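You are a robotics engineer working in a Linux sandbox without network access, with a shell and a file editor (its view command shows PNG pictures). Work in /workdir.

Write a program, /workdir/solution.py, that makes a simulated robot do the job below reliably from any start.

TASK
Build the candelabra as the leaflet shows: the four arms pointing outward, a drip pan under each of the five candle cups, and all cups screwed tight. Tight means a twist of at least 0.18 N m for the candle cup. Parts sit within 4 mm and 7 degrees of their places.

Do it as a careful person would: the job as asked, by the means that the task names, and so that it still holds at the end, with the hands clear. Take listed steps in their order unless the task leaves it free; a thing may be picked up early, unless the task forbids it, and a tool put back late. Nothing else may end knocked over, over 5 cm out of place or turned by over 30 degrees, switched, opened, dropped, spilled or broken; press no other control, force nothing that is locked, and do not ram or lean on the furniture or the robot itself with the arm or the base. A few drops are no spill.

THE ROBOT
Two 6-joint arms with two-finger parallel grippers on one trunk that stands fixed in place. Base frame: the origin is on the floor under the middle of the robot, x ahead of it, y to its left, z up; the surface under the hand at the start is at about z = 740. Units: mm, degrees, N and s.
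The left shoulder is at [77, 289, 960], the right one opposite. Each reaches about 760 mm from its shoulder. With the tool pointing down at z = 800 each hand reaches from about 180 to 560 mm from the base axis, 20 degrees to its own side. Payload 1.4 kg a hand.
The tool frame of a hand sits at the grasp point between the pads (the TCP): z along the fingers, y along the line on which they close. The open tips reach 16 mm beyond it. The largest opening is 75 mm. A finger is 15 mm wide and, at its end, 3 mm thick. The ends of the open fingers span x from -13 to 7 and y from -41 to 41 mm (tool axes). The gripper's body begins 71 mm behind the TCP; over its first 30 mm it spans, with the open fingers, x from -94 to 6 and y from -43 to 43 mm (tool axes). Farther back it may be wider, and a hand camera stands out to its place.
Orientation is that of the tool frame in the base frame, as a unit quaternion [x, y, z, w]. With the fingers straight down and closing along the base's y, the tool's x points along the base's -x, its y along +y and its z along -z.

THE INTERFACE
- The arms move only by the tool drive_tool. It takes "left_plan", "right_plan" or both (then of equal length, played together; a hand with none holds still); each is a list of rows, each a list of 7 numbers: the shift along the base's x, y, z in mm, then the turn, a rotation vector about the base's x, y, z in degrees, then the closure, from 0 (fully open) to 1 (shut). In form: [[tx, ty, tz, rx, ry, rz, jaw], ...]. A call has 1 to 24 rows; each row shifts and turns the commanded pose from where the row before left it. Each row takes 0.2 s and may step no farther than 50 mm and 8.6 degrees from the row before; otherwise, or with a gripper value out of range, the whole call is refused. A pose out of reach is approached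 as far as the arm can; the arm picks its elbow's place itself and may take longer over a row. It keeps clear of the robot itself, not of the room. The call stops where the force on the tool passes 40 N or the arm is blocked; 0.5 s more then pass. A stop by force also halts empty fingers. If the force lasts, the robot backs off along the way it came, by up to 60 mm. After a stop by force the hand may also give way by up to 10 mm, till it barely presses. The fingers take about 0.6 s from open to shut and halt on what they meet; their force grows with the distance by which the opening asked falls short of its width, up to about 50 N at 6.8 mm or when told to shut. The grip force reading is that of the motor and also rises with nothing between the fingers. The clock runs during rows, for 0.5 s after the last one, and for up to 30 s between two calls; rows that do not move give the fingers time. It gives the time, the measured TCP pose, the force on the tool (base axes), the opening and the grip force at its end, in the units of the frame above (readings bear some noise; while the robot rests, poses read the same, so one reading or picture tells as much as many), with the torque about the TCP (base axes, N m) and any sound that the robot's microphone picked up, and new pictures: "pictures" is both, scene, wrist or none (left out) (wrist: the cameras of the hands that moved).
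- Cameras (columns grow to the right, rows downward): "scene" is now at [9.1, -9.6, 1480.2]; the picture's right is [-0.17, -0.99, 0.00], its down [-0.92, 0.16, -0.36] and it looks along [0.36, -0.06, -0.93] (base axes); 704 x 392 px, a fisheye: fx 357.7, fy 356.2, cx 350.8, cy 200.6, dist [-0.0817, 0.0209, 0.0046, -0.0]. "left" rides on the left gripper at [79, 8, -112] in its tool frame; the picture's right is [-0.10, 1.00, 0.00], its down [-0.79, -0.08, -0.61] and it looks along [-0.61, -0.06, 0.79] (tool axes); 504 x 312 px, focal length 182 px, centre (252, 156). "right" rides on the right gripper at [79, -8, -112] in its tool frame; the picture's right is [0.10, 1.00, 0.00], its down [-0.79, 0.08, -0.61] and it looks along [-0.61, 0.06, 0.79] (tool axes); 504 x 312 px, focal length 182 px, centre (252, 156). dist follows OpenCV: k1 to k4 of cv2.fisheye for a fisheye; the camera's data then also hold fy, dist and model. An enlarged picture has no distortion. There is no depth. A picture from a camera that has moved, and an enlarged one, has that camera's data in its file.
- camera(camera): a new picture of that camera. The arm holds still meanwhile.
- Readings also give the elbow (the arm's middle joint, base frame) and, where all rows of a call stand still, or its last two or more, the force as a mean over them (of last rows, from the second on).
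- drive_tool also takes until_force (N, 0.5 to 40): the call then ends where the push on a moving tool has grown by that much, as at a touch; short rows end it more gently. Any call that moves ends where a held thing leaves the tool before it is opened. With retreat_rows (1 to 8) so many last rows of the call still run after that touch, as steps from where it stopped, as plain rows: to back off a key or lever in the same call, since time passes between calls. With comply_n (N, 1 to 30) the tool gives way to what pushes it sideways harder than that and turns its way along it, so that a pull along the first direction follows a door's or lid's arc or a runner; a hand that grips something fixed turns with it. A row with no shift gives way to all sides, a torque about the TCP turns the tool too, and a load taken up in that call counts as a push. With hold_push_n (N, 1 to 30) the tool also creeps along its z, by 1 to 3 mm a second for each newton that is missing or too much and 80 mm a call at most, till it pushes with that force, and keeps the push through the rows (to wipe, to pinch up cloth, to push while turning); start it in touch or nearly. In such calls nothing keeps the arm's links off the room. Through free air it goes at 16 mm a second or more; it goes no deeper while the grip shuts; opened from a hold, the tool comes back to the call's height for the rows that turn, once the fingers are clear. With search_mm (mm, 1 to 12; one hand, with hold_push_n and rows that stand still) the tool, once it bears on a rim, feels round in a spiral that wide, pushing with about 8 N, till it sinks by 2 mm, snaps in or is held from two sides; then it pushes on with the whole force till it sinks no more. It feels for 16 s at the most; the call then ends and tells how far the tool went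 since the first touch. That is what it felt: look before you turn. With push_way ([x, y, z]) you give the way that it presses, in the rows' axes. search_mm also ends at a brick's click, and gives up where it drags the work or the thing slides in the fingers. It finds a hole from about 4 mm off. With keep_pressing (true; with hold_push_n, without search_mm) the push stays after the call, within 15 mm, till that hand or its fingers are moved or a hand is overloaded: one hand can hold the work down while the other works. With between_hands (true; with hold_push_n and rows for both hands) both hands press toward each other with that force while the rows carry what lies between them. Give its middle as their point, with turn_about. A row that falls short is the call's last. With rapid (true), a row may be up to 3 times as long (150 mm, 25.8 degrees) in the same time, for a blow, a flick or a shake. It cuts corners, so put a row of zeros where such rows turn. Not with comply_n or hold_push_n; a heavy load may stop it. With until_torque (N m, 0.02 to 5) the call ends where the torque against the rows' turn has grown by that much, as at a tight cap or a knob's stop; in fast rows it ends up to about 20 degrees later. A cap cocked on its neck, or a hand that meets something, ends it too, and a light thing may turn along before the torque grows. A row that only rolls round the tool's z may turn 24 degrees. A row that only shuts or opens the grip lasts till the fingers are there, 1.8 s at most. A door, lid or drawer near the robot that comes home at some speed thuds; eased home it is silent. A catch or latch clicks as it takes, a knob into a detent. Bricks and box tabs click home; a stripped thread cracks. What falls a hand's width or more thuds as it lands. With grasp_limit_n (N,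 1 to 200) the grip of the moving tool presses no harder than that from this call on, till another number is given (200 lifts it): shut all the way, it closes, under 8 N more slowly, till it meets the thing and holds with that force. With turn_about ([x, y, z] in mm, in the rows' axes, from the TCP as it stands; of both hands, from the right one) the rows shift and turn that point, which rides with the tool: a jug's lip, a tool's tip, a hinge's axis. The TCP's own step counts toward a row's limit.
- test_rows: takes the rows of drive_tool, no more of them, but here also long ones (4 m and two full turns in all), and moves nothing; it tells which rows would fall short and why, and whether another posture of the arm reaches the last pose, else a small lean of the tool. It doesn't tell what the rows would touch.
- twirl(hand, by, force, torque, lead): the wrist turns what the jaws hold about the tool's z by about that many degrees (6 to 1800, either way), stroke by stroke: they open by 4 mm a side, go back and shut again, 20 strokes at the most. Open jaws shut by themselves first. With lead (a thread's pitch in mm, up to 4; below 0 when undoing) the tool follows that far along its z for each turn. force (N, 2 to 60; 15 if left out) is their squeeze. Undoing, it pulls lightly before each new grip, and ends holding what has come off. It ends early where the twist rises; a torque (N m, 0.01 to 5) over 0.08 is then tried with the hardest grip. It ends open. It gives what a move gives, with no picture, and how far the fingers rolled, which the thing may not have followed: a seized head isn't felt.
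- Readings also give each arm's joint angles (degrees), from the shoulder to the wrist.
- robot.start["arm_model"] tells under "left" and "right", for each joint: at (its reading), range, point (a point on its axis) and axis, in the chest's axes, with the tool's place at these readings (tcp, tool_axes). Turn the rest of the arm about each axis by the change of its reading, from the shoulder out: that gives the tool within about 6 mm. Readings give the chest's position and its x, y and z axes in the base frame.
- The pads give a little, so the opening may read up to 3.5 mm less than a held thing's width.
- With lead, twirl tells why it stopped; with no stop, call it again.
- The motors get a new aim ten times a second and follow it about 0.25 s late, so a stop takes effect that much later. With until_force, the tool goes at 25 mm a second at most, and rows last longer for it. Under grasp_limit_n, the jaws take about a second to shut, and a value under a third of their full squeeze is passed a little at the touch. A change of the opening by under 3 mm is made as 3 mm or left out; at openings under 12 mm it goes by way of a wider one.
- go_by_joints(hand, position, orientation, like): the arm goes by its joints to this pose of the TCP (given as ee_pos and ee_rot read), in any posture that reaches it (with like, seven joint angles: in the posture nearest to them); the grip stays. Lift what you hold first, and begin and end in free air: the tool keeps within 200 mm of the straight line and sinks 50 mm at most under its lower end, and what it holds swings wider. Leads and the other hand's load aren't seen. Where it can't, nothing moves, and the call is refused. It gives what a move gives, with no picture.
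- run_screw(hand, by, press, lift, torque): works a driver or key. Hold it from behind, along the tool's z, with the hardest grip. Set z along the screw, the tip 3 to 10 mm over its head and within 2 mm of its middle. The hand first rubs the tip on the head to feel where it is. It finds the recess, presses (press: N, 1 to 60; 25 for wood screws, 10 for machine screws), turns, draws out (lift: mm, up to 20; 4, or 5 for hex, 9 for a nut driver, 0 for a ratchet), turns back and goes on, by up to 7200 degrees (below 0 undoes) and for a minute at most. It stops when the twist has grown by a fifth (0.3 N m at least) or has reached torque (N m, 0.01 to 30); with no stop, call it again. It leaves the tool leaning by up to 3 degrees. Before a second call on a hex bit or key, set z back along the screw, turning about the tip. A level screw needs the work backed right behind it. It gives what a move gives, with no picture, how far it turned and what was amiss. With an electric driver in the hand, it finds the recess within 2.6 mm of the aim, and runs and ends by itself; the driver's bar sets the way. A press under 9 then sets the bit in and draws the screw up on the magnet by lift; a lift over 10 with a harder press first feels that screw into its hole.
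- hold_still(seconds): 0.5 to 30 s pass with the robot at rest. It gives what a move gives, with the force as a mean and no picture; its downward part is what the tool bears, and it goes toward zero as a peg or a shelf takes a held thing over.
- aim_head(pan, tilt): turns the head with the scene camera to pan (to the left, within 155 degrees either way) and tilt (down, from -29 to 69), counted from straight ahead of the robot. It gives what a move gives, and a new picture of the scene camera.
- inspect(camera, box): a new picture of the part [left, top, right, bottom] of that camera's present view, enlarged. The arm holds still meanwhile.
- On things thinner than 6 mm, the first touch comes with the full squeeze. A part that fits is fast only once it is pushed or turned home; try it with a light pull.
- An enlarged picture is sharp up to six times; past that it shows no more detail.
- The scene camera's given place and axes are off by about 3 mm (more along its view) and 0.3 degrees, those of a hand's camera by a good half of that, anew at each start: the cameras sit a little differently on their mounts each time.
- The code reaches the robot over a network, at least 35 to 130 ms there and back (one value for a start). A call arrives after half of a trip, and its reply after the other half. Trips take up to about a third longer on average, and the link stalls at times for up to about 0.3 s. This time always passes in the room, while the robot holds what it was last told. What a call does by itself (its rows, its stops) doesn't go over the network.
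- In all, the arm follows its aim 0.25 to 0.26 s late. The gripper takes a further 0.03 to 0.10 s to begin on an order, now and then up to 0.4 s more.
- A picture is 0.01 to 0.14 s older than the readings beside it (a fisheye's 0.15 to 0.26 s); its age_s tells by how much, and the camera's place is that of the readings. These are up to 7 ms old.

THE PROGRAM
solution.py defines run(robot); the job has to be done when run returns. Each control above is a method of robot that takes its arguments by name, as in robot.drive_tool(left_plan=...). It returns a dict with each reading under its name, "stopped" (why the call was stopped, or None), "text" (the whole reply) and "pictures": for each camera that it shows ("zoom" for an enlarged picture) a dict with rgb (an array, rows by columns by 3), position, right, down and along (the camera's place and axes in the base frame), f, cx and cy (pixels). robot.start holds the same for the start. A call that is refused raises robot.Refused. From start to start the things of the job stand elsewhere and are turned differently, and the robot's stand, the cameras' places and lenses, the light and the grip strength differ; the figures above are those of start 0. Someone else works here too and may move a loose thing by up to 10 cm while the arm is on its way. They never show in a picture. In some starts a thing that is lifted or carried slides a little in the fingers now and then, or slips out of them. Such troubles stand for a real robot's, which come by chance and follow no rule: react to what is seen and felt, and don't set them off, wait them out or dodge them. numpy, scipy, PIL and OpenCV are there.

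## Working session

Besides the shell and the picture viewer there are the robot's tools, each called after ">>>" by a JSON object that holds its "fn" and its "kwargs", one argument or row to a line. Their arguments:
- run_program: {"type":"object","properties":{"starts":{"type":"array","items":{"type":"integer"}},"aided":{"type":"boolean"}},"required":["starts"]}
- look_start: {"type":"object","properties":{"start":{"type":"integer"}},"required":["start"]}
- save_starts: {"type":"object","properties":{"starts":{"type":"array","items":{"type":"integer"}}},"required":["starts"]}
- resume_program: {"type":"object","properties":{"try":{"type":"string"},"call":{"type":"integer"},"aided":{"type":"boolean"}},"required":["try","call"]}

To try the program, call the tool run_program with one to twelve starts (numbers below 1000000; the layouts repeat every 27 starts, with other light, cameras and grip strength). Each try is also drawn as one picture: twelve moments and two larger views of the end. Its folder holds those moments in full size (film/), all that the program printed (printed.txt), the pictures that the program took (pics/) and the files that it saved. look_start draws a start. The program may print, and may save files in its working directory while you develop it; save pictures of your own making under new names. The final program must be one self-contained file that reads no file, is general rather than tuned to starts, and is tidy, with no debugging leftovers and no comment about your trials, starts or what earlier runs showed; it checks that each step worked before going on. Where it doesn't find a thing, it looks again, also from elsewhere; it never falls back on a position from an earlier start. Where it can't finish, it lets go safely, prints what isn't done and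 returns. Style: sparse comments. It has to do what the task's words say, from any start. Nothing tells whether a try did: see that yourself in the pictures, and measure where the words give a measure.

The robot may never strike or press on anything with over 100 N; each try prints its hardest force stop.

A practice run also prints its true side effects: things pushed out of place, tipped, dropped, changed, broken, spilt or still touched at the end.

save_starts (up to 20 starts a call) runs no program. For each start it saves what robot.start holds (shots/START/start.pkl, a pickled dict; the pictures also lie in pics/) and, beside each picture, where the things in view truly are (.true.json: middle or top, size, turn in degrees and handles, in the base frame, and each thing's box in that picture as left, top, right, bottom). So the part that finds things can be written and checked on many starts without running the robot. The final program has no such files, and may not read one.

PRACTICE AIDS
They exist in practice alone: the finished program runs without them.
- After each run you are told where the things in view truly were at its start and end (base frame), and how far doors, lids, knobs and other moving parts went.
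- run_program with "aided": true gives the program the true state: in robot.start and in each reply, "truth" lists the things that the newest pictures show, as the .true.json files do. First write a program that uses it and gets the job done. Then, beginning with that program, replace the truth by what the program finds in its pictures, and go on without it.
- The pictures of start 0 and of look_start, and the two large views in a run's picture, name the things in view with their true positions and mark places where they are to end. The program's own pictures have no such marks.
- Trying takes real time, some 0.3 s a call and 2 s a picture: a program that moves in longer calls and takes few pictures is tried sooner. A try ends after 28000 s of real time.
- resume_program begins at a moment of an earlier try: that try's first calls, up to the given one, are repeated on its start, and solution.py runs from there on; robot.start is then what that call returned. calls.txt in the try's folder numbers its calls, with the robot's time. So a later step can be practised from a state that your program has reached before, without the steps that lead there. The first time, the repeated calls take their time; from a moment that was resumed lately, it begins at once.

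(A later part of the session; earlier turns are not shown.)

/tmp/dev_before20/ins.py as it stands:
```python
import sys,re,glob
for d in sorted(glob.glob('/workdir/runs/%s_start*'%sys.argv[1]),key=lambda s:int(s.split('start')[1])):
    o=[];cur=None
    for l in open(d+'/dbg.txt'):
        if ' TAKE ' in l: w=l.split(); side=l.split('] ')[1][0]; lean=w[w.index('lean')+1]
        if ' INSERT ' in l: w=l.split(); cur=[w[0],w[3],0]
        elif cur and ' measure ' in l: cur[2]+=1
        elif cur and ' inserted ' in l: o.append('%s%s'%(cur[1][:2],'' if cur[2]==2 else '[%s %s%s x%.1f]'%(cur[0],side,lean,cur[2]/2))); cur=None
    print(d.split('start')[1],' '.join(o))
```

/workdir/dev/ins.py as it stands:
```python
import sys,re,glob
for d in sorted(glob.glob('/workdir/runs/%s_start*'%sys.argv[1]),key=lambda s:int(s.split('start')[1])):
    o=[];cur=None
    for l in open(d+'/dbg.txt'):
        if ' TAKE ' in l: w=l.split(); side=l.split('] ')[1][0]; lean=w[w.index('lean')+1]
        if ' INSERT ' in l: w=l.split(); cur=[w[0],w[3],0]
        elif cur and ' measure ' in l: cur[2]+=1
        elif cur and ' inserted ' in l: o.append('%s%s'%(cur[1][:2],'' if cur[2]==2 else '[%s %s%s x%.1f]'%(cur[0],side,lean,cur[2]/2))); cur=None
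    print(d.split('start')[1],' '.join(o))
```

```bash
cd /workdir/dev; cat job.py
```

```text
# How much room the building needs round the foot's axis while a part of each kind is still to be fetched.
ELBOW_ROOM = {"stem": 80, "bead": 80, "hub": 80, "arm": 95, "neck": 120, "pan": 120, "cup": 120, "rack": 70}
NUDGES = 1.8 * np.array([0 * X, 0 * X, X, -X, Y, -Y])
PITCH, TIGHT = 1.0, 0.21
AWKWARD, ATTEMPTS = 30, 7
SHUT = np.zeros(7)


def undone(rows):
    """Rows that let go of a cup and turn back."""
    return [np.r_[np.zeros(6), 41], *(-row for row in rows[::-1]), np.zeros(6)]


@contextmanager
def supposed(thing, local):
    kept, thing.local = thing.local, local
    yield
    thing.local = kept


class Job(Bench):
    def __init__(self, robot):
        super().__init__(robot)
        self.seats = []

    def persist(self, step, *arguments):
        """Repeats a step, taking stock anew after each trouble."""
        for attempt in itertools.count():
            try:
                if attempt:
                    self.recover()
                return step(*arguments)
            except (Failed, self.robot.Refused):
                if attempt == ATTEMPTS:
                    raise
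                for hand in self.hands:
                    hand.spurned.append(hand.goal)
                    hand.goal = np.eye(4)

    def empty(self, hand):
        """Sets down what the hand still holds, the way up that it was found."""
        thing = hand.held
        if thing and thing.built:
            self.stand(hand, 30)
        elif thing and hand.width > hand.grasped / 2:
            hand.move(raised(hand.pose, 20))
            self.put_down(hand, self.free_spots(thing, hand.found))
        elif thing:
            hand.held = None
            self.things.remove(thing)

    def recover(self):
        for hand in self.hands:
            self.empty(hand)
        for seat in self.seats:
            if seat.done:
                seat.take(seat.thing, 0)
        self.survey()

    def find(self, kind):
        """The loose parts of a kind; looks again, also from the hands, if there are none."""
        for hand in [None, *self.hands]:
            if self.loose(kind):
                break
            if hand:
                self.park(hand)
                view = hand.camera.panorama(AREA, 3)
                view.blind = self.blind
                self.take_stock(view)
            else:
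                self.survey()
        if not self.loose(kind):
            raise Failed(f"no {kind} was found")
        return self.loose(kind)

    def begin(self):
        self.foot = self.find("foot")[0]
        self.foot.built = True
        self.site = min((np.array([x, y, TABLE]) for x in range(300, 600, 15) for y in range(-105, 106, 15)), key=self.site_cost)
        for hand in self.hands:
            self.park(hand)
            if not self.look(hand.camera, self.foot, 70):
                raise Failed("the foot was not in its place")
            for thing in sorted(self.loose(), key=lambda t: np.linalg.norm(t.centre - self.site - [60, 0, 0]))[:6]:
                self.look(hand.camera, thing, 25)

    def intrudes(self, points, kind, site):
        """Which points are in the way of the foot going to the site, or of the building there."""
        start, p = self.foot.pose[:2, 3] - site[:2], points[:, :2] - site[:2]
        along = np.clip(p @ start / (start @ start + 1e-6), 0, 1)[:, None] * start
        ahead = p @ start < start @ start
        return (np.linalg.norm(p, axis=1) < ELBOW_ROOM[kind]) | ahead & (np.linalg.norm(p - along, axis=1) < 70)

    def in_the_way(self, site):
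        return [t for t in self.loose(*ELBOW_ROOM) if self.intrudes(t.cloud, t.kind, site).any()]

    def site_cost(self, site):
        """Weighs the reach to the far cups against the parts that would have to be moved."""
        reach = max(np.linalg.norm(site[:2] + [54, 54 * h.sign] - h.chain.point[0, :2]) for h in self.hands)
        moves = sum({"rack": 100, "arm": 3}.get(t.kind, 1.2) for t in self.in_the_way(site))
        cramped = max(0, 68 - self.inside(site)) + max(0, 200 - np.linalg.norm(self.fixtures - site - 100 * UP, axis=1).min()) / 10
        return moves + cramped + (max(0, reach - 420) / 32) ** 2 + abs(site[1]) / 80

    def free_spots(self, thing, r, away=None):
        """A goal of places, well away from everything else, for the thing to rest that way up."""
        grid = np.mgrid[230:660:20, -520:521:20, TABLE:TABLE + 1].reshape(3, -1).T
        rest = levelled(thing.shape, r)
        radius = np.linalg.norm(apply(rest, thing.shape.cloud)[:, :2], axis=1).max()
        free = cKDTree(self.obstacles(thing)[:, :2]).query(grid[:, :2])[0] - radius
        fine = (free > 22) & np.array([self.inside(p) > radius + 25 for p in grid])
        for shift in radius * SPINS[::6, :3, 0]:
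            fine &= ~self.intrudes(grid + 1.3 * shift, "pan", self.site)
        if away:
            fine &= np.linalg.norm(grid - away.centre, axis=1) > 190
        reach = np.min([np.linalg.norm(grid[:, :2] - h.chain.point[0, :2], axis=1) for h in self.hands], 0)
        costs = 150 / np.clip(free, 1, 70) + np.maximum(np.abs(reach - 350) - 60, 0) / 25 + np.linalg.norm(grid - thing.centre, axis=1) / 150
        best = []
        for i in np.flatnonzero(fine)[np.argsort(costs[fine])]:
            if len(best) < 24 and all(np.linalg.norm(grid[i] - grid[k]) > 50 for k in best):
                best.append(i)
        if not best:
            raise Failed("the table had no free spot")
        ways = [[moved(spin @ rest, grid[i] + h * UP) for h in (0, 25, 55)] for i in best for spin in SPINS]
        return Goal(np.array(ways), np.repeat(costs[best], len(SPINS)))

    def clear_away(self, things, away=None):
        """Moves the first of the things that can be taken to a free spot."""
        for thing in things:
            goal = self.free_spots(thing, thing.pose[:3, :3], away)
            plan = self.plan(thing, [goal])[0]
            if plan.hand:
                self.pick(thing, plan)
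                self.put_down(plan.hand, goal)
                return True
        return False

    def make_room(self, thing):
        near = sorted((t for t in self.loose() if t is not thing and not t.built), key=lambda t: np.linalg.norm(t.centre - thing.centre))
        if not self.clear_away([t for t in near if np.linalg.norm(t.centre - thing.centre) < 150], thing):
            raise Failed(f"the {thing.kind} could not be taken")

    def bring_foot(self):
        """Clears the site and slides the foot there by its rod."""
        foot = self.foot
        while things := [t for t in self.in_the_way(self.site) if t.kind != "rack"]:
            if not self.clear_away(things):
                self.make_room(things[0])
        if np.linalg.norm(foot.pose[:3, 3] - self.site) > 18:
            ways = [[pose(rz(turn) @ foot.pose[:3, :3], self.site + h * UP) for h in (0, 50)] for turn in TURNS]
            goal = Goal(np.array(ways), np.abs(wrapped(TURNS)) / 30)
            plan = self.plan(foot, [goal])[0]
            if not plan.hand:
                raise Failed("the foot could not be reached")
            hand = plan.hand
            self.take(foot, plan)
            start, end = hand.pose, self.ending(hand, goal)[0]
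            turn = wrapped(bearing(end[:3, 0]) - bearing(foot.pose[:3, 0]))
            way = [moved(swung(start, foot.pose, s * turn), s * (self.site - foot.pose[:3, 3]) * [1, 1, 0] + 5 * UP)
                   for s in np.linspace(0, 1, 8)]
            hand.tare()
            hand.move(*way, raised(way[-1], -5), mm=8)
            hand.relax()
            self.stand(hand, 30)
            if np.linalg.norm(foot.pose[:3, 3] - self.site) > 25:
                raise Failed("the foot did not get to the site")
        self.site = foot.pose[:3, 3].copy()

    def stopovers(self, thing, r, goal, bound):
        """Free spots for a thing that way up, weighed by how well it could go on from there to the goal."""
        spots, others = self.free_spots(thing, r), self.obstacles(thing)
        onward, first = np.full(len(spots.costs), np.inf), spots.ways[0, 0]
        with supposed(thing, first):
            families = grasps(thing)
        for hand, (cost, tools, width) in itertools.product(self.hands, families):
            grip = inv(first) @ tools[0]
            end = cheapest(hand, goal.ways @ grip, cost + goal.costs, others, width, True, bound)
            if end.opening:
                onward = np.minimum(onward, end.cost + effort(hand, approach(spots.ways[:, 0] @ grip)))
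        if thing.shape.round and first[2, 2] > 0.9:
            onward = onward.reshape(-1, len(SPINS)).min(1).repeat(len(SPINS))
        return spots.ways[np.isfinite(onward)], (spots.costs + onward)[np.isfinite(onward)]

    def relay(self, thing, goal, ups, bound):
        """Sets a thing down, one of these ways up, so that it can be taken for the goal at less than that cost."""
        ways, costs = map(np.concatenate, zip(*(self.stopovers(thing, r, goal, bound) for r in ups)))
        for _ in range(12):
            plan = self.plan(thing, [Goal(ways, costs)])[0] if len(ways) else Plan(np.inf)
            if not plan.hand:
                break
            spot = ways[plan.index, 0]
            mm, deg = np.array([gap_between(way[0], spot) for way in ways]).T
            with supposed(thing, spot):
                onward = self.plan(thing, [goal])[0].cost
            if onward < bound:
                self.pick(thing, plan)
                self.put_down(plan.hand, Goal(ways[(mm < 25) & (deg < 15)], costs[(mm < 25) & (deg < 15)]))
                return True
            ways, costs = ways[mm > 45], costs[mm > 45]
        return False

    def prepare(self, thing, goal, cost):
        """Moves a thing to where it is easier to take for the goal; a fallen one may first have to be stood up."""
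        up, r = np.eye(3), thing.pose[:3, :3]
        if self.relay(thing, goal, [up] if r[2, 2] > 0.9 else [up, r], min(AWKWARD, cost - 5)):
            return True
        side = r if r[2, 2] > -0.8 else resting(thing.kind, [0, 1, 0])[:3, :3]
        return r[2, 2] < 0.9 and cost > 1.5 * AWKWARD and self.relay(thing, self.free_spots(thing, up), [side], 2 * AWKWARD)

    def choose(self, seats):
        """The part, seat and grasp to go on with, so that the other seats stay easy to fill."""
        for _ in range(7):
            things, goals = self.find(seats[0].kind), [seat.goal() for seat in seats]
            plans = [self.plan(thing, goals) for thing in things]
            costs = np.array([[plan.cost for plan in row] for row in plans])
            i, k = min(zip(*linear_sum_assignment(np.minimum(costs, 60))), key=lambda pair: costs[pair])
            if costs[i, k] < AWKWARD or not self.prepare(things[i], goals[k], costs[i, k]):
                if plans[i][k].hand:
                    return things[i], seats[k], plans[i][k]
                self.make_room(things[i])
        raise Failed(f"no grasp served for a {seats[0].kind}")

    def sight(self, camera, seat, thing=None):
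        """Looks at a seat, and in the same picture at a thing by it."""
        view = self.picture(camera, np.vstack([seat.mouth, seat.mouth - 25 * UP, *([thing.cloud] if thing else [])]), 25)
        near = [t for t in self.work() if t is not thing and np.linalg.norm(t.cloud - seat.mouth, axis=1).min() < 22]
        seen = not thing or self.see(view, thing, least=0.56)
        return any([self.see(view, t, least=0.56) for t in sorted(near, key=lambda t: -t.centre[2])]) and seen

    def measure(self, hand, seat, thing, doubt):
        """Where a thing is by its seat, as seen from two sides; None if it is not seen."""
        thing.loosen(doubt)
        seen = [self.sight(h.camera, seat, thing) for h in (hand, self.other(hand))]
        if not all(seen):
            seen.append(self.sight(self.scene, seat, thing))
        return seat.offset(thing) if any(seen) else None

    def watch(self, hand, seat, busy):
        """Posts the other hand where it sees the seat, and finds the work with both."""
        focus = np.vstack([seat.mouth + 12 * SPINS[::4, :3, 0] + z * UP for z in (-12, 4, 14)])
        self.park(self.other(hand), busy, focus)
        self.shake()
        points = np.vstack([t.cloud for t in self.work()])
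        if not any([self.see_work(self.picture(h.camera, points, 12)) for h in (self.other(hand), hand)]):
            raise Failed("the foot was not in its place")

    def join(self, seat, thing):
        """Takes in that the seat goes along with a thing that is on it."""
        self.shake()
        thing.loosen(spread(0.5, 0.5))
        point = thing.pose[:3, 3]
        info = np.diag([6.0, 6, 0, 0, 0, 0])
        error = np.r_[apply(seat.pose, seat.offset(thing)[1] * UP) - point, 0, 0, 0]
        self.belief.update(self.relative(thing, seat.parent, point)[0], info, info @ error)

    def insert(self, hand, seat):
        """Brings the held part onto its seat, or as far down the rod as the hand can go."""
        thing = hand.held
        end, opening = self.ending(hand, seat.goal())
        drop, tool = (inv(seat.pose) @ end)[2, 3], end @ inv(thing.local)

        def aim(height, nudge=0):
            t = seat.pose
            r = aligned(tool @ thing.local, t[:3, 2])[:3, :3] if thing.shape.round else t[:3, :3]
            return pose(r, apply(t, height * UP) + nudge) @ inv(thing.local)

        space = Space(hand, self.obstacles(thing))
        lookouts = [aim(seat.entry + up, out * seat.pose[:3, 0]) for up in (30, 45, 60, 75) for out in (0, 14)]
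        lookouts = [t for t in lookouts if hand.chain.room(hand.joints_for(t)) > 0] or lookouts[:1]
        self.travel(hand, max(lookouts, key=lambda t: space.gap(t, hand.width, hand.width, 17)), None, [tool])
        self.check_hold(hand)
        turns = (0, 25, 50) if seat.kind == "cup" else (0,)
        self.watch(hand, seat, [aim(seat.entry + 7), *(swung(tool, end, -turn) for turn in turns)])
        self.sight(hand.camera, seat)
        hand.move(aim(seat.entry + 25), aim(seat.entry + 7))
        for nudge in NUDGES:
            hand.settle(aim(seat.entry + 7), 1.5)
            self.check_hold(hand)
            if not self.measure(hand, seat, thing, spread(0.3, 0.5)):
                continue
            hand.move(aim(seat.entry + 3, nudge))
            hand.tare()
            hand.lower(aim(max(seat.entry - 6.5, seat.rest - 0.2), nudge), circles=(2, 2.8, 3.6))
            self.shake()
            offset = self.measure(hand, seat, thing, spread(1, 2))
            if hand.width < hand.grasped / 2:
                return opening
            if offset and offset[0] < 2 and offset[1] < max(seat.entry - 4, seat.rest + 1.3):
                hand.lower(raised(hand.pose, (drop if drop > 1 else seat.rest - 3) - offset[1]), 6 if seat.kind == "arm" else 3.5)
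                self.join(seat, thing)
                return opening
            hand.relax()
            hand.move(raised(hand.pose, seat.entry + 14 - seat.offset(thing)[1]))
            self.shake()
        raise Failed(f"the {thing.kind} would not go on")

    def seated(self, hand, seat, low, high):
        """Whether the seat's thing is seen on it, between these heights."""
        self.shake()
        offset = self.measure(hand, seat, seat.thing, spread([0.5, 0.5, 3], 1.5))
        fine = offset and offset[0] < 2.5 and low < offset[1] < high and offset[2] < 7
        seat.take(seat.thing, np.clip(offset[1], 0, seat.rest) if fine else seat.rest)
        return fine

    def mount(self, seats):
        """Puts a part on one of the seats, lets go and checks that it is there."""
        thing, seat, plan = self.choose(seats)
        hand = plan.hand
        self.pick(thing, plan)
        opening = self.insert(hand, seat)
        if seat.kind == "cup":
            hand.move(*(raised(swung(hand.pose, seat.pose, -deg), -0.5) for deg in range(10, 51, 10)), deg=10, rapid=True)
        rise = np.clip(seat.entry + 30 - seat.offset(thing)[1], 32, 110)
        seat.take(thing, seat.rest)
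        self.release(hand, opening, rise)
        if not self.seated(hand, seat, -3, seat.rest + 2.5):
            raise Failed(f"the {thing.kind} was not seen on its seat")
        return seat

    def confirm(self, seat):
        """Looks again, from all sides, at a part that should be on its seat, and forgets it if it is not."""
        for hand in self.hands:
            self.park(hand)
        self.watch(self.hands[0], seat, [self.hands[0].pose])
        self.sight(self.scene, seat, seat.thing)
        if not self.seated(self.hands[0], seat, -3, seat.rest + 3):
            self.things.remove(seat.thing)
            seat.thing = None
            raise Failed(f"a {seat.kind} was not on its seat")

    def stroke(self, cup):
        """The hand and the tool poses for the longest clear turn of a cup."""
        best, points = (-np.inf, None, None), self.obstacles(cup)
        for hand, lean in itertools.product(self.hands, range(10, 41, 5)):
            first = grasp_pose(apply(cup.pose, 25 * UP), 12, aligned(np.eye(4), cup.pose[:3, 2])[:3, 1], lean)
            tools = np.array([swung(first, cup.pose, -turn) for turn in TURNS])
            fine = (hand.chain.room(hand.joints_for(tools)) > 3) & (hand.chain.room(hand.joints_for(standoff(tools, 40))) > -3)
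            fine[fine] = [clearance(t, points, 29, 42) > 3 for t in tools[fine]]
            for i in np.flatnonzero(fine):
                span = 10 * (np.argmin(np.r_[np.roll(fine, -i)[:18], False]) - 1)
                score = span - 1.5 * lean - 20 * (gap_between(hand.pose, cup.pose)[0] > 150)
                if span >= 40 and score > best[0]:
                    best = score, hand, [swung(tools[i], cup.pose, -turn) for turn in np.linspace(0, span, span // 24 + 2)]
        if not best[1]:
            raise Failed("no hand could turn a cup")
        return best[1:]

    def screw(self, seat):
        """Turns a cup down stroke by stroke and tightens it."""
        cup = seat.thing
        hand, tools = self.stroke(cup)
        centre, middle, readings = cup.centre, len(tools) // 2, []
        self.travel(hand, standoff(tools[middle], 40), 42, tools)
        self.watch(hand, seat, [tools[middle], *tools])
        if not self.measure(hand, seat, cup, spread([0, 0, 1.5], 0)):
            raise Failed("a cup was not in its place")
        hand.move(*(moved(t, cup.centre - centre) for t in tools[middle:-1]), deg=8)
        for tool in tools[::-1]:
            hand.move(moved(tool, cup.centre - centre), deg=8)
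            self.look(hand.camera, cup)
            readings.insert(0, hand.reading_for(moved(tool, cup.centre - centre)))
        hand.follow(readings[:1], 8, 4)
        rows = [row_between(a, b) for a, b in zip(readings, readings[1:])]
        tight = self.drive(hand, rows, seat.offset(cup)[1])
        hand.move(*(pose(t[:3, :3], hand.pose[:3, 3] + t[:3, 3] - tools[0][:3, 3]) for t in tools[1:middle + 1]), deg=8)
        hand.move(standoff(hand.pose, 45))
        seat.take(cup, 0)
        self.shake()
        if not self.seated(hand, seat, -2.5, 1.8) or not tight:
            raise Failed("a cup was not tight")

    def drive(self, hand, rows, height):
        """Works the stroke from its start till the cup is tight; ends there, open."""
        span, back, squeeze = abs(np.sum(rows, 0)[5]), [], 40
        sink = np.r_[0, 0, -PITCH * span / 360, 0, 0, 0]
        for turned_by in np.arange(span, 360 * (height + 3) / PITCH + span, span):
            if hand.play([*back, SHUT, rows[0] + sink, *rows[1:]], rapid=True, grasp_limit_n=24):
                raise Failed("a stroke was stopped")
            back, left = undone(rows), height - PITCH * turned_by / 360
            if left < 1.2 and hand.torque[2] > 0.1 or left < -1:
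                hand.play([*back, SHUT], rapid=True, grasp_limit_n=squeeze)
                twist = self.tighten(hand, rows, 5 if squeeze < 50 else 8)
                if twist > TIGHT + 0.05 * (squeeze < 50):
                    return True
                back, squeeze = [], 60 if twist > 0.1 else squeeze
        hand.play(back, rapid=True)
        return False

    def tighten(self, hand, rows, most):
        """Turns the gripped cup in small steps, and tells by how much the twist passed that of the free hand."""
        steps, loaded, free = [row / 4 for row in rows for _ in range(4)], [0, 0], []
        while len(loaded) < min(most + 2, len(steps)) and sorted(loaded)[-2] < TIGHT + 0.09:
            hand.play([steps[len(loaded) - 2]])
            loaded.append(hand.torque[2])
        hand.grip(41)
        for step in steps[len(loaded) - 2:len(loaded)]:
            hand.play([step])
            free.append(hand.torque[2])
        hand.play(undone(steps[:len(loaded)])[1:], rapid=True)
        self.record = loaded, free
        return sorted(loaded)[-2] - np.mean(free)

    def advance(self, seats):
        """Finishes one more of the seats."""
        begun = [seat for seat in seats if seat.thing and not seat.done]
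        if begun:
            self.confirm(begun[0])
        seat = begun[0] if begun else self.mount([seat for seat in seats if not seat.done])
        if seat.kind == "cup":
            self.screw(seat)
        seat.done = True

    def fill(self, kind, places):
        """Fills seats, each given by its parent, its pose there and its entry."""
        seats = [Seat(kind, *place) for place in places]
        self.seats += seats
        for _ in seats:
            self.persist(self.advance, seats)
        return [seat.thing for seat in seats]

    def thread(self, kind, height):
        return self.fill(kind, [(self.foot, raised(np.eye(4), height), ROD - height)])[0]

    def build(self):
        for hand in self.hands:
            self.calibrate(hand)
        self.persist(self.begin)
        self.persist(self.bring_foot)
        self.thread("stem", 34)
        self.thread("bead", 79)
        hub = self.thread("hub", 97)
        arms = self.fill("arm", [(hub, spin @ pose(np.eye(3), [SOCKET, 0, 2]), 24) for spin in SPINS[::9]])
        self.thread("neck", 130.4)
        self.thread("pan", 166.4)
        self.thread("cup", 171.1)
        for kind, height in (("pan", 40), ("cup", 44.7)):
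            self.fill(kind, [(arm, pose(np.eye(3), [STUD, 0, height]), 52 - height) for arm in arms])


def run(robot):
    job = Job(robot)
    try:
        job.build()
    except (Failed, robot.Refused) as error:
        built = [t.kind for t in job.things if t.built]
        missing = ", ".join(f"{n - built.count(kind)} {kind}" for kind, n in COUNTS.items() if kind in GRIPS and built.count(kind) < n)
        print(f"Not done: {error}. Not mounted: {missing or 'nothing'}.")
    for hand in job.hands:
        try:
            job.empty(hand)
            job.park(hand)
        except (Failed, robot.Refused) as error:
            print(f"The {hand.side} hand is not parked: {error}.")
```

```bash
cd /workdir/dev; cat dj.py sh.sh; for s in 0 1 3 5 7 9 10 11; do echo == $s; cat ../runs/020_start$s/printed.txt | tail -20; done
```

```text
import traceback
DBG=open('dbg.txt','w'); _print=builtins.print
def print(*a): _print(*a,file=DBG,flush=True)
_Job=Job
class Cap(Exception): pass
class Job(_Job):
    def say(s,*a): print('%d t%.0f'%(s.robot.n,s.robot.clock),*a)
    def match(s,view,body,group,others=(),prior=None,least=.5):
        f=_Job.match(s,view,body,group,others,prior,least)
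        print('     m',s.robot.n,view.camera.name,getattr(body,'kind','fingers')+'+'*(len(group)>1),'q%.2f n%.0f'%(f.quality,f.support),f.x[:3],np.degrees(f.x[3:]),'' if f.good else 'BAD')
        if s.robot.n>s.robot.left:
            view.im=draw(view,[(a,f.move@b) for a,b in group] if not f.good else [(a,body.pose@inv(group[0][1])@b) for a,b in group] if len(group)==1 else [(a,f.move@b) for a,b in group],others,getattr(view,'im',None),col=(0,0,255) if f.good else (255,0,255)) if not f.good or len(group)>1 else (setattr(view,'at',view.camera.pose) or draw(view,[(body.shape,body.pose)],others,getattr(view,'im',None)))
            cv2.imwrite('v%04d.jpg'%s.robot.n,view.im,[1,85])
        return f
    def persist(s,step,*a):
        def f(*a):
            if len(s.notes)>9 or s.robot.n>1900 or time.time()-T0>6500: raise Cap()
            try: return step(*a)
            except (Failed,s.robot.Refused) as e: s.say('TROUBLE',str(e)[:200],[f.name for f in traceback.extract_tb(e.__traceback__)][1:]); s.notes.append('%d %s'%(s.robot.n,str(e)[:40])); raise
        return _Job.persist(s,f,*a)
    notes=[]
    def recover(s):
        try: _Job.recover(s)
        except Failed as e: s.say('TROUBLE in recover',e,[f.name for f in traceback.extract_tb(e.__traceback__)][1:]); raise
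    def take_stock(s,v):
        _Job.take_stock(s,v); s.say('stock',[(t.kind,*t.centre.round().astype(int).tolist(),round(float(t.pose[2,2]),2)) for t in s.things if not t.parent])
    def begin(s): _Job.begin(s); s.say('site',s.site,[h.error[:6].round(1) for h in s.hands])
    def take(s,t,p):
        s.say('TAKE',t.kind,t.centre.round(),p.hand.side,'lean %.0f head %.0f cost %.1f open %.0f'%(np.degrees(np.arccos(-p.tool[2,2])),bearing(p.tool[:3,1])-90,p.cost,p.opening))
        try: _Job.take(s,t,p)
        finally: s.say('  width',p.hand.width,p.width,p.hand.force)
    def rematch(s,v,t):
        a=t.pose; _Job.rematch(s,v,t); s.say('  rematch',t.kind,gap_between(a,t.pose))
    def travel(s,h,g,*a):
        print('     travel',h.side,g[:3,3].round()); _Job.travel(s,h,g,*a)
    def retire(s,h,p):
        if gap_between(h.pose,p)[0]>20: print('     post',h.side,(p[:3,3]-s.site).round())
        _Job.retire(s,h,p)
    def confirm(s,seat): s.say('CONFIRM',seat.kind); _Job.confirm(s,seat)
    def put_down(s,h,g): s.say('PUT',h.held.kind); _Job.put_down(s,h,g)
    def measure(s,h,seat,t,d):
        o=_Job.measure(s,h,seat,t,d); c=s.relative(t,seat.parent,t.pose[:3,3])[1]
        s.say('  measure',np.array(o) if o else None,seat.pose[:3,:3]@(inv(seat.pose)@t.pose)[:3,3],'sd',np.sqrt(np.diag(c)[:3]),'F',h.force,'w',h.width); return o
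    def insert(s,h,seat):
        s.say('INSERT',seat.kind,seat.pose[:3,3].round()); h.seat=seat
        try: return _Job.insert(s,h,seat)
        finally: s.say('  inserted',np.array(seat.offset(h.held)),h.force); h.seat=None
    def stroke(s,c):
        h,T=_Job.stroke(s,c); s.say('SCREW',h.side,'lean %.0f span %.0f'%(np.degrees(np.arccos(-T[0][2,2])),gap_between(T[0],T[1])[1]*(len(T)-1))); return h,T
    def drive(s,h,rows,height):
        r=_Job.drive(s,h,rows,height); s.say('  drive',r,'h %.1f'%height,*map(np.array,s.record)); return r
_play=Hand.play
def play(s,rows,**k):
    if len(rows)==17 and not k and getattr(s,'seat',None): print('     CIRCLE')
    r=_play(s,rows,**k); seat=getattr(s,'seat',None)
    print('     p',s.robot.n,s.side[0],len(rows),s.pose[:3,3].round(1),'st',s.strain.round(1),'F',s.force,'T',s.torque[2],'w',s.width,'el %.0f'%s.q[2],*(['off',seat.pose[:3,:3]@(inv(seat.pose)@s.held.pose)[:3,3]] if seat and s.held else []))
    return r
Hand.play=play
_run=run
def run(robot):
    robot=Rec(robot)
    try: _run(robot)
    except Cap: print('CAP'); _print('CAP')
    except Exception: print(traceback.format_exc()); _print('CRASH')
    finally:
        dump(); _print('calls',robot.n,'clock %.0f'%robot.clock,len(Job.notes),'troubles')
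#!/bin/bash
awk -v a=$2 -v b=$3 '{n=($1=="m"||$1=="p")?$2:$1+0; if(n>0)c=n; if(c>=a&&c<=b)print}' /workdir/runs/$1/dbg.txt | cut -c1-170
== 0
calls 1059 clock 1354 1 troubles
== 1
calls 1124 clock 1494 2 troubles
== 3
calls 1079 clock 1442 0 troubles
== 5
calls 1475 clock 1937 5 troubles
== 7
calls 1124 clock 1520 2 troubles
== 9
calls 1007 clock 1298 1 troubles
== 10
calls 679 clock 741 9 troubles
== 11
calls 1068 clock 1410 2 troubles
```

```bash
cd /workdir/dev; cat vision.py; for s in 0 1 3 5 7 9 10 11; do echo == $s; grep -E "TROUBLE|drive" ../runs/020_start$s/dbg.txt | cut -c1-200; done; python3 ins.py 020
```

```text
BINS = 8


def apply(t, p):
    return p @ t[:3, :3].T + t[:3, 3]


def shifted(x, pivot):
    """The motion of a shift x[:3] and a turn x[3:] about the pivot."""
    r = rot(x[3:])
    return pose(r, pivot + x[:3] - r @ pivot)


def spread(mm, deg):
    return np.diag(np.r_[np.broadcast_to(mm, 3), np.radians(np.broadcast_to(deg, 3))] ** 2)


def camera_pose(picture):
    u, _, vt = np.linalg.svd(np.array([picture["right"], picture["down"], picture["along"]]).T)
    return pose(u @ vt, picture["position"])


def tones(rgb):
    """Brightness, warmth and the lack of green."""
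    mix = np.array([[1 / 3, 1 / 3, 1 / 3], [1.1, 0, -1.1], [0.8, -1.6, 0.8]])
    return cv2.transform(cv2.GaussianBlur(rgb.astype(np.float32), (0, 0), 0.7), mix)


class View:
    """A pinhole picture with its camera's pose; blind tells which points are out of sight."""

    def __init__(self, rgb, camera, f, cx, cy):
        self.rgb, self.camera, self.at, self.f, self.blind = rgb, camera, camera.pose, f, None
        self.centre = np.array([cx - 0.5, cy - 0.5])
        self.size = np.array(rgb.shape[1::-1])
        self.tones = tones(rgb)

    def project(self, p):
        x = (p - self.at[:3, 3]) @ self.at[:3, :3]
        return x[..., :2] / np.maximum(x[..., 2:], 1) * self.f + self.centre

    def scale(self, p):
        return self.f / max((p - self.at[:3, 3]) @ self.at[:3, 2], 1)

    def ground(self, u, z):
        ray = np.concatenate([(u - self.centre) / self.f, np.ones_like(u[..., :1])], -1) @ self.at[:3, :3].T
        return self.at[:3, 3] + ray * (z - self.at[2, 3]) / np.minimum(ray[..., 2:], -1e-3)

    def flow(self, p, pivot):
        """How the points move in the picture with a shift and a turn about the pivot."""
        r = self.at[:3, :3]
        x = (p - self.at[:3, 3]) @ r
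        rows = (r.T[None, :2] - (x[:, :2] / x[:, 2:])[..., None] * r[:, 2]) * (self.f / x[:, 2])[:, None, None]
        return np.concatenate([rows, np.cross((p - pivot)[:, None], rows)], 2)

    def edges(self, group, others=()):
        """The visible edges of the placed shapes: points, directions and lengths."""
        eye, found = self.at[:3, 3], []
        for shape, t in group:
            ray = apply(inv(t), eye) - shape.p
            a, b = (shape.n0 * ray).sum(1) > 0, (shape.n1 * ray).sum(1) > 0
            keep = (a != b) | (shape.sharp & a)
            found.append((apply(t, shape.p[keep]), shape.d[keep] @ t[:3, :3].T, shape.length[keep]))
        p, d, length = map(np.concatenate, zip(*found))
        u = self.project(p)
        keep = ((u > 3) & (u < self.size - 4)).all(1)
        if self.blind and keep.any():
            keep[keep] = ~self.blind(p[keep], self)
        for shape, t in [*group, *others]:
            if keep.any():
                back = inv(t)
                keep[keep] = ~shape.hides(apply(back, p[keep]), apply(back, eye))
        return p[keep], d[keep], length[keep]

    def normals(self, p, d, length):
        u = self.project(p)
        along = self.project(p + 0.1 * d) - u
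        size = np.linalg.norm(along, axis=1) + 1e-9
        return u, along[:, ::-1] * [1, -1] / size[:, None], np.minimum(size * length * 10, 10) / 10

    def steps(self, u, n, reach):
        """Colour steps along the normals: their offsets in pixels and how clear they are."""
        s = np.arange(-reach - 1, reach + 1.1, 0.5)
        line = u[:, None] + s[:, None] * n[:, None]
        side = (n[:, ::-1] * [1, -1])[:, None]
        tone = sum(cv2.remap(self.tones, (line + k * side).astype(np.float32), None, cv2.INTER_LINEAR,
                             borderMode=cv2.BORDER_REPLICATE) for k in (-1.2, 0, 1.2)) / 3
        g = np.linalg.norm(tone[:, 2:] - tone[:, :-2], axis=2)
        a, b, c = g[:, :-2], g[:, 1:-1], g[:, 2:]
        clear = b / (1.2 + 0.03 * tone[:, 2:-2, 0])
        clear = np.where((b > a) & (b >= c), clear ** 2 / (clear ** 2 + 1), 0)
        clear *= np.sqrt(b / (ndimage.maximum_filter1d(b, 13, axis=1) + 1e-6))
        return s[2:-2] + 0.25 * (a - c) / np.minimum(a - 2 * b + c, -1e-6) * (clear > 0), clear

    def edge_maps(self, low, high, shrink):
        """Blurred edge strength by direction in a window, at reduced size."""
        crop = cv2.getRectSubPix(self.rgb, tuple(int(v) for v in high - low), tuple(map(float, (low + high - 1) / 2)))
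        crop = cv2.resize(crop, tuple(int(v) for v in (high - low) // shrink), interpolation=cv2.INTER_AREA)
        tone = tones(crop)
        gx, gy = (cv2.Sobel(tone, cv2.CV_32F, *k, scale=1 / 8) for k in ((1, 0), (0, 1)))
        xx, yy, xy = (gx * gx).sum(2), (gy * gy).sum(2), (gx * gy).sum(2)
        power = (xx + yy) / (2 + 0.05 * tone[..., 0]) ** 2
        strength, angle = power / (power + 1), np.arctan2(2 * xy, xx - yy)
        maps = [strength * (np.maximum(np.cos(angle - 2 * np.pi * k / BINS), 0) ** 2 - 0.2) for k in range(BINS)]
        return np.array([cv2.GaussianBlur(m.astype(np.float32), (0, 0), 0.8) for m in maps])


def edge_score(maps, u, n, w, size):
    """The match of the edge samples at u for every shift of the window."""
    bins = np.round(np.arctan2(n[:, 1], n[:, 0]) * BINS / np.pi).astype(int) % BINS
    score = np.zeros(size[::-1], np.float32)
    for k, (i, j), weight in zip(bins, np.round(u).astype(int), w):
        score += np.float32(weight) * maps[k, j:j + size[1], i:i + size[0]]
    return score / (w.sum() + 1e-9)


class Fit:
    def __init__(self, x, pivot, quality, support, cov):
        self.x, self.quality, self.support, self.cov = x, quality, support, cov
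        self.move = shifted(x, pivot)


def polish(views, group, pivot, prior, others, x, widths=(3, 1.6, 0.9)):
    """Draws the shapes' edges onto the nearest colour steps, from the motion x on."""
    stiff = np.linalg.inv(prior)
    for width in widths:
        move = shifted(x, pivot)
        placed = [(shape, move @ t) for shape, t in group]
        data = []
        for view in views:
            p, d, length = view.edges(placed, others)
            if len(p):
                u, n, w = view.normals(p, d, length)
                data.append((np.einsum("ni,nij->nj", n, view.flow(p, pivot + x[:3])), w,
                             *view.steps(u, n, int(np.ceil(2.5 * max(width, 1.6))))))
        if not data:
            return Fit(x, pivot, 0.0, 0.0, prior)
        jac, w, offset, clear = map(np.concatenate, zip(*data))
        dx = np.zeros(6)
        for sigma in width * np.array([1, 0.9, 0.8, 0.7, 0.6, 0.6]):
            near = clear * np.exp(-0.5 * ((offset - (jac @ dx)[:, None]) / sigma) ** 2)
            total = near.sum(1)
            weight = w * total / (total + 0.25) / max(sigma, 0.7) ** 2
            info = jac.T @ (jac * weight[:, None]) + stiff
            dx = np.linalg.solve(info, jac.T @ (weight * (near * offset).sum(1) / (total + 1e-9)) - stiff @ x)
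        x = np.r_[x[:3] + dx[:3], rotvec(rot(dx[3:]) @ rot(x[3:]))]
    match = (clear * np.exp(-0.5 * ((offset - (jac @ dx)[:, None]) / 1.1) ** 2)).max(1)
    return Fit(x, pivot, w @ match / (w.sum() + 1e-9), w @ match, np.linalg.inv(info))


def locate(views, group, pivot, prior, others=(), tries=3):
    """The motion, likely under the prior, that best lays the placed shapes over the pictures."""
    view = views[-1]
    p, d, length = view.edges(group, others)
    if len(p) < 8:
        return Fit(np.zeros(6), pivot, 0.0, 0.0, prior)
    u, n, w = view.normals(p, d, length)
    flow = view.flow(p, pivot).mean(0)
    seen = flow @ prior @ flow.T + np.eye(2)
    reach = np.minimum(3 * np.sqrt(np.diag(seen)) + 2, 150)
    shrink = int(np.clip(np.ptp(u, axis=0).max() / 50, 1, 3))
    half = np.ceil(reach / shrink).astype(int)
    low = np.floor(u.min(0)).astype(int) - (half + 1) * shrink
    high = low + (np.ceil(np.ptp(u, axis=0) / shrink).astype(int) + 2 * half + 6) * shrink
    score = edge_score(view.edge_maps(low, high, shrink), (u - low + 0.5) / shrink - 0.5 - half, n, w, 2 * half + 1)
    shift = np.dstack(np.meshgrid(*(np.arange(-h, h + 1) * shrink for h in half)))
    score -= 0.004 * np.einsum("abi,ij,abj->ab", shift, np.linalg.inv(seen), shift)
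    peaks = np.argwhere(score == ndimage.maximum_filter(score, 5))
    peaks = sorted(map(tuple, peaks), key=lambda k: -score[k])[:tries]
    gain = prior @ flow.T @ np.linalg.inv(seen)
    widths = (2 * shrink + 1, 3, 1.6, 0.9)[shrink == 1:]
    fits = [polish(views, group, pivot, prior, others, gain @ shift[k], widths)
            for k in peaks if score[k] >= score[peaks[0]] - 0.4 * abs(score[peaks[0]])]
    return max(fits, key=lambda f: f.quality - 0.002 * f.x @ np.linalg.solve(prior, f.x))
== 0
176 t198 TROUBLE the hub was not in its place ['advance', 'mount', 'pick', 'take', 'take', 'sight_loose']
549 t634   drive True h 4.6 [0.   0.   0.2  0.14 0.18 0.29 0.33] [0.01 0.01]
791 t936   drive True h 4.1 [0.   0.   0.35 0.45] [-0.01  0.02]
884 t1084   drive True h 4.0 [0.   0.   0.26 0.19 0.34 0.51] [0.06 0.01]
964 t1204   drive True h 4.2 [0.   0.   0.27 0.29 0.16 0.24 0.32] [0.01 0.01]
1054 t1345   drive True h 4.0 [0.   0.   0.46 0.41] [0.06 0.04]
real 2311 cpu 90 {'inspect': (376, 313, 0), 'drive_tool': (681, 1897, 1352), 'aim_head': (2, 6, 2)}
== 1
   STOP 291 drive_tool stopped in row 21 (left hand): the force on the tool passed its limit at 40 N (the readings are from after the stop); the commanded pose is now the me
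291 t333 TROUBLE a move was stopped ['advance', 'mount', 'insert', 'insert', 'travel', 'travel']
   STOP 292 drive_tool stopped in row 6 (left hand): the force on the tool passed its limit at 40 N (the readings are from after the stop); the commanded pose is now the mea
566 t666   drive True h 4.9 [0.   0.   0.27 0.34 0.45] [0.01 0.01]
825 t997   drive True h 4.0 [0.   0.   0.19 0.28 0.37 0.38] [0.01 0.02]
918 t1142   drive True h 4.0 [0.   0.   0.49 0.46] [0.   0.04]
1016 t1309   drive True h 4.1 [0.   0.   0.38 0.48] [0.03 0.04]
1023 t1325 TROUBLE a move was stopped ['advance', 'mount', 'pick', 'take', 'take', 'travel', 'travel']
1119 t1484   drive True h 4.2 [0.   0.   0.18 0.27 0.31 0.21 0.19] [ 0.   -0.01]
real 2491 cpu 94 {'inspect': (385, 318, 0), 'drive_tool': (734, 2066, 1487), 'aim_head': (3, 8, 3), 'hold_still': (2, 3, 3)}
== 3
573 t702   drive True h 4.6 [0.   0.   0.21 0.33 0.3 ] [0.03 0.  ]
806 t995   drive True h 4.0 [0.   0.   0.33 0.32] [-0.03  0.06]
887 t1119   drive True h 4.0 [0.   0.   0.21 0.28 0.3  0.34] [ 0.01 -0.02]
976 t1260   drive True h 4.1 [0.   0.   0.35 0.44] [0.03 0.02]
1073 t1431   drive True h 4.1 [0.   0.   0.34 0.43] [0. 0.]
real 2356 cpu 85 {'inspect': (377, 330, 0), 'aim_head': (1, 3, 1), 'drive_tool': (699, 1931, 1437), 'hold_still': (2, 5, 4)}
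== 5
379 t462 TROUBLE the arm would not go on ['advance', 'mount', 'insert', 'insert']
523 t642 TROUBLE the arm would not go on ['advance', 'mount', 'insert', 'insert']
   STOP 644 drive_tool stopped in row 11 (right hand): the arm was blocked (forearm on something outside); the commanded pose is now the measured one
644 t791 TROUBLE a move was stopped ['advance', 'mount', 'insert', 'insert', 'watch', 'park', 'retire', 'retire']
   STOP 862 drive_tool stopped in row 11 (right hand): the arm was blocked (forearm on something outside); the commanded pose is now the measured one
862 t1034 TROUBLE a move was stopped ['advance', 'mount', 'pick', 'take', 'take', 'travel', 'travel', 'park', 'retire', 'retire']
   STOP 874 drive_tool stopped in row 16 (right hand): the arm was blocked (forearm on something outside); the commanded pose is now the measured one
874 t1054 TROUBLE a move was stopped ['advance', 'mount', 'pick', 'take', 'take', 'travel', 'travel', 'park', 'retire', 'retire']
964 t1182   drive True h 4.2 [0.   0.   0.25 0.31 0.24 0.35] [ 0.04 -0.02]
1212 t1513   drive True h 4.1 [0.   0.   0.26 0.23 0.18 0.31 0.34] [0.   0.05]
1298 t1663   drive True h 4.0 [0.   0.   0.12 0.12 0.22 0.37 0.28] [0.01 0.01]
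1387 t1798   drive True h 4.1 [0.   0.   0.24 0.36 0.52] [0.03 0.07]
1470 t1928   drive True h 4.1 [0.   0.   0.33 0.27 0.15 0.27 0.42] [0.   0.03]
real 3099 cpu 133 {'aim_head': (6, 13, 7), 'inspect': (509, 441, 0), 'hold_still': (1, 2, 2), 'drive_tool': (959, 2505, 1928)}
== 7
548 t690   drive True h 4.4 [0.   0.   0.25 0.13 0.22 0.46 0.37] [0.01 0.02]
684 t832 TROUBLE the pan slipped ['advance', 'mount', 'insert', 'insert', 'check_hold']
762 t939 TROUBLE the cup slipped ['advance', 'mount', 'insert', 'insert', 'check_hold']
869 t1116   drive True h 4.1 [0.   0.   0.2  0.2  0.3  0.39] [ 0.   -0.02]
948 t1238   drive True h 3.8 [0.   0.   0.29 0.42 0.4 ] [0. 0.]
1035 t1374   drive True h 3.9 [0.   0.   0.41 0.45] [0.01 0.02]
1119 t1511   drive True h 3.9 [0.   0.   0.16 0.37 0.32] [ 0.03 -0.02]
real 2571 cpu 86 {'inspect': (393, 382, 0), 'aim_head': (3, 8, 4), 'hold_still': (7, 15, 14), 'drive_tool': (721, 2077, 1502)}
== 9
   STOP 299 drive_tool stopped in row 7 (left hand): the held thing left the tool; the commanded pose is now the measured one
299 t332 TROUBLE the arm slipped ['advance', 'mount', 'pick', 'check_hold']
519 t597   drive True h 4.3 [0.   0.   0.22 0.29 0.29 0.35 0.35] [0.02 0.  ]
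757 t900   drive True h 4.1 [0.   0.   0.23 0.33 0.37] [0.   0.04]
838 t1028   drive True h 4.0 [0.   0.   0.31 0.29 0.15 0.33] [0. 0.]
921 t1158   drive True h 4.2 [0.   0.   0.27 0.29 0.14 0.25 0.34] [0.   0.03]
1001 t1286   drive True h 4.1 [0.   0.   0.23 0.38 0.4 ] [0.   0.02]
real 2230 cpu 94 {'drive_tool': (627, 1790, 1286), 'hold_still': (5, 9, 10), 'aim_head': (2, 6, 2), 'inspect': (373, 325, 0)}
== 10
   STOP 229 drive_tool stopped in row 5 (left hand): the held thing left the tool; the commanded pose is now the measured one
229 t277 TROUBLE a move was stopped ['advance', 'mount', 'insert', 'insert', 'travel', 'travel']
441 t543 TROUBLE no arm was found ['advance', 'mount', 'choose', 'find']
475 t572 TROUBLE no arm was found ['advance', 'mount', 'choose', 'find']
509 t600 TROUBLE no arm was found ['advance', 'mount', 'choose', 'find']
543 t629 TROUBLE no arm was found ['advance', 'mount', 'choose', 'find']
577 t657 TROUBLE no arm was found ['advance', 'mount', 'choose', 'find']
611 t686 TROUBLE no arm was found ['advance', 'mount', 'choose', 'find']
645 t714 TROUBLE no arm was found ['advance', 'mount', 'choose', 'find']
679 t741 TROUBLE no arm was found ['advance', 'mount', 'choose', 'find']
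real 1296 cpu 115 {'hold_still': (2, 7, 8), 'drive_tool': (291, 767, 687), 'inspect': (369, 354, 0), 'aim_head': (17, 55, 47)}
== 11
   STOP 37 drive_tool stopped in row 7 (right hand): the held thing left the tool; the commanded pose is now the measured one
37 t43 TROUBLE the arm slipped ['bring_foot', 'clear_away', 'pick', 'check_hold']
248 t299 TROUBLE a pose was out of reach ['advance', 'mount', 'insert', 'insert', 'travel', 'travel', 'route']
570 t699   drive True h 4.4 [0.   0.   0.11 0.21 0.25 0.3  0.35] [-0.03  0.02]
808 t999   drive True h 4.1 [0.   0.   0.32 0.31] [0.03 0.03]
889 t1122   drive True h 3.8 [0.   0.   0.25 0.4  0.29 0.2  0.3 ] [0.02 0.  ]
971 t1252   drive True h 3.9 [0.   0.   0.27 0.19 0.29 0.37 0.31] [-0.03  0.01]
1062 t1398   drive True h 4.2 [0.   0.   0.38 0.45] [0.02 0.04]
real 2298 cpu 91 {'hold_still': (5, 12, 12), 'drive_tool': (670, 1840, 1395), 'inspect': (390, 344, 0), 'aim_head': (3, 8, 3)}
0 st be hu ar ar ar ar ne pa cu pa pa pa pa cu cu cu cu
1 st be hu ar ar ar[290 l20 x0.0] ar ar ne pa cu pa pa pa pa cu cu cu cu
3 st be hu ar ar ar ar ne pa cu pa pa pa pa cu cu cu cu
5 st be hu ar[265 l30 x6.0] ar[416 l30 x6.0] ar ar ar[640 l15 x0.0] ar[678 l15 x2.0] ar[735 l15 x2.0] ne pa cu pa pa pa pa cu cu cu cu
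7 st be hu ar ar ar ar ne pa cu pa pa pa pa[674 r35 x0.0] pa cu[760 r10 x0.0] cu cu cu cu
9 st be hu ar ar ar ar ne pa cu pa pa pa pa cu cu cu cu
10 st be hu ar[228 l15 x0.0] ar[249 l30 x4.0] ar ar
11 st be hu ar ar[248 l20 x0.0] ar ar ar[363 r15 x2.0] ne pa cu pa pa pa pa cu cu cu cu
```

```bash
cd /workdir/dev; ./sh.sh 020_start10 215 250 | grep -v "^     m" ; ls ../runs/020_start10 | head -8; ls ../runs/020_start10/film; grep stock ../runs/020_start10/dbg.txt | head -2
```

```text
     p 215 l 1 [364.4  -4.9 867.1] st [ 6.2 -3.5  7.5] F [ 0.  -0.6 -3.7] T 0.01 w 45.0 el 124 off [ 0.97  0.8  10.67]
     p 216 l 1 [364.7  -4.8 864.8] st [ 5.8 -3.9  8.1] F [-0.9  0.2 -2.7] T 0.03 w 45.0 el 124 off [1.1  0.97 8.3 ]
216 t256   inserted [0.18 8.3  0.28] [-0.9  0.2 -2.7]
     p 217 l 2 [367.7  -8.9 869.5] st [ 2.4 -0.   3.5] F [-0.1 -0.8  0. ] T -0.04 w 62.0 el 124
     p 218 l 7 [369.1  -9.5 974.9] st [1.4 0.6 2.8] F [-0.1 -0.3 -0.9] T -0.01 w 62.0 el 110
220 t259   measure [ 0.37 -0.33  0.1 ] [ 0.18  0.32 -0.33] sd [0.33 0.32 0.42] F [-0.1 -0.3 -0.9] w 62.0
220 t259 TAKE arm [414. 110. 766.] left lean 15 head -11 cost 2.0 open 23
     travel left [393. 114. 826.]
     p 221 l 24 [394.9 115.1 828.1] st [0.5 0.1 0.8] F [-0.1 -0.5  1.3] T 0.05 w 22.9 el 104
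     p 223 l 5 [400.  113.5 782.1] st [ 0.5 -0.3  0.6] F [-0.5 -0.8  0.8] T -0.02 w 22.9 el 106
     p 225 l 4 [403.  112.9 763.3] st [ 0.3 -0.8  1.2] F [ 0.3 -0.7  0. ] T 0.0 w 22.9 el 106
     p 226 l 2 [402.3 112.4 762.6] st [ 1.  -0.3  1.9] F [ 0.9 -0.9  0.6] T -0.03 w 6.5 el 106
226 t273   width 6.5 7.2 [ 0.9 -0.9  0.6]
     p 227 l 7 [392.3 115.  823.3] st [ 1.7 -1.1  3.2] F [ 0.   0.5 -1.5] T 0.0 w 6.5 el 105
228 t275 INSERT arm [386. -18. 839.]
     travel left [412. -43. 915.]
   STOP 229 drive_tool stopped in row 5 (left hand): the held thing left the tool; the commanded pose is now the measured one
     p 229 l 55 [387.4 116.6 897. ] st [0. 0. 0.] F [-1.2  0.6 -1.9] T 0.0 w 0.0 el 97 off [-20.15 139.24  36.16]
229 t277   inserted [140.68  36.2    0.53] [-1.2  0.6 -1.9]
229 t277 TROUBLE a move was stopped ['advance', 'mount', 'insert', 'insert', 'travel', 'travel']
     post left [-135.  376.  410.]
   HEARD 230 thud
     p 230 l 18 [ 240.6  370.4 1149.8] st [-0.5 -0.4  0.1] F [ 0.5  0.7 -1.7] T -0.01 w 75.0 el 95
     post right [-135. -364.  410.]
     p 231 r 17 [ 240.2 -369.8 1150.6] st [ 0.5 -0.3 -2.6] F [0.2 0.9 1.2] T 0.0 w 75.0 el 95
240 t287 stock [('rack', 453, 210, 749, 1.0), ('cup', 359, -228, 757, 1.0), ('cup', 470, 338, 757, 1.0), ('cup', 351, -338, 757, 1.0), ('cup', 628, 51, 757, 1.0), ('cup',
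240 t287 TAKE arm [611. 386. 766.] left lean 30 head -39 cost 3.8 open 23
     travel left [598. 397. 825.]
     post right [ -45. -256.  245.]
     p 241 r 12 [ 328.7 -263.   984.2] st [ 1.3  0.3 -1.8] F [-0.2 -1.1  1.4] T -0.02 w 75.0 el 126
     p 242 l 24 [597.3 395.7 828.2] st [ 0.6  0.5 -2.7] F [0.1 1.5 1.3] T 0.02 w 22.6 el 53
     p 244 l 5 [608.6 388.7 779.9] st [ 0.4  0.  -1.2] F [ 3.1  1.6 -0.7] T -0.02 w 22.6 el 51
     p 246 l 4 [612.4 384.4 762.3] st [ 0.6  0.3 -0.1] F [ 4.4  1.4 -0.7] T -0.02 w 22.6 el 51
     p 247 l 2 [613.3 384.4 762.9] st [-0.3  0.3 -0.7] F [-3.3 -0.8  0.6] T 0.0 w 6.5 el 50
247 t306   width 6.5 7.2 [-3.3 -0.8  0.6]
     p 248 l 7 [598.  396.7 822.3] st [ 0.8 -0.1  2. ] F [ 1.5 -0.5 -1.4] T 0.05 w 6.5 el 51
249 t308 INSERT arm [364.   2. 839.]
     travel left [333.  34. 917.]
calls.txt
dbg.txt
film
film.png
log.seq
pics
printed.txt
solution.py
00_0s.png
01_36s.png
02_86s.png
03_126s.png
04_186s.png
05_287s.png
06_401s.png
07_558s.png
08_610s.png
09_644s.png
10_700s.png
11_742s.png
13 t8 stock [('bead', 369, 343, 749, 1.0), ('hub', 740, 300, 753, 1.0), ('rack', 453, 213, 749, 1.0), ('cup', 360, -226, 757, 1.0), ('cup', 373, 35, 757, 1.0), ('cup', 401, -62, 757, 1.0), ('cup', 628, 55, 757, 1.0), ('cup', 642, -296, 757, 1.0), ('stem', 635, 169, 763, 1.0), ('neck', 538, 3, 758, 1.0), ('arm', 355, 251, 774, 1.0), ('arm', 566, 178, 766, 1.0), ('arm', 410, 112, 773, 1.0), ('foot', 547, -126, 830, 1.0), ('arm', 611, 391, 766, 1.0), ('pan', 440, -396, 746, 1.0), ('pan', 567, -383, 746, 1.0), ('pan', 514, -257, 746, 1.0), ('pan', 388, -151, 746, 1.0), ('pan', 452, 48, 746, 1.0)]
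240 t287 stock [('rack', 453, 210, 749, 1.0), ('cup', 359, -228, 757, 1.0), ('cup', 470, 338, 757, 1.0), ('cup', 351, -338, 757, 1.0), ('cup', 628, 51, 757, 1.0), ('cup', 641, -299, 757, 1.0), ('neck', 537, 0, 758, 1.0), ('arm', 355, 248, 773, 1.0), ('arm', 566, 174, 766, 1.0), ('foot', 374, -8, 830, 1.0), ('arm', 611, 386, 766, 1.0), ('pan', 439, -398, 746, 1.0), ('pan', 566, -386, 746, 1.0), ('pan', 513, -259, 746, 1.0), ('pan', 387, -153, 746, 1.0), ('pan', 430, 438, 746, 1.0)]
```

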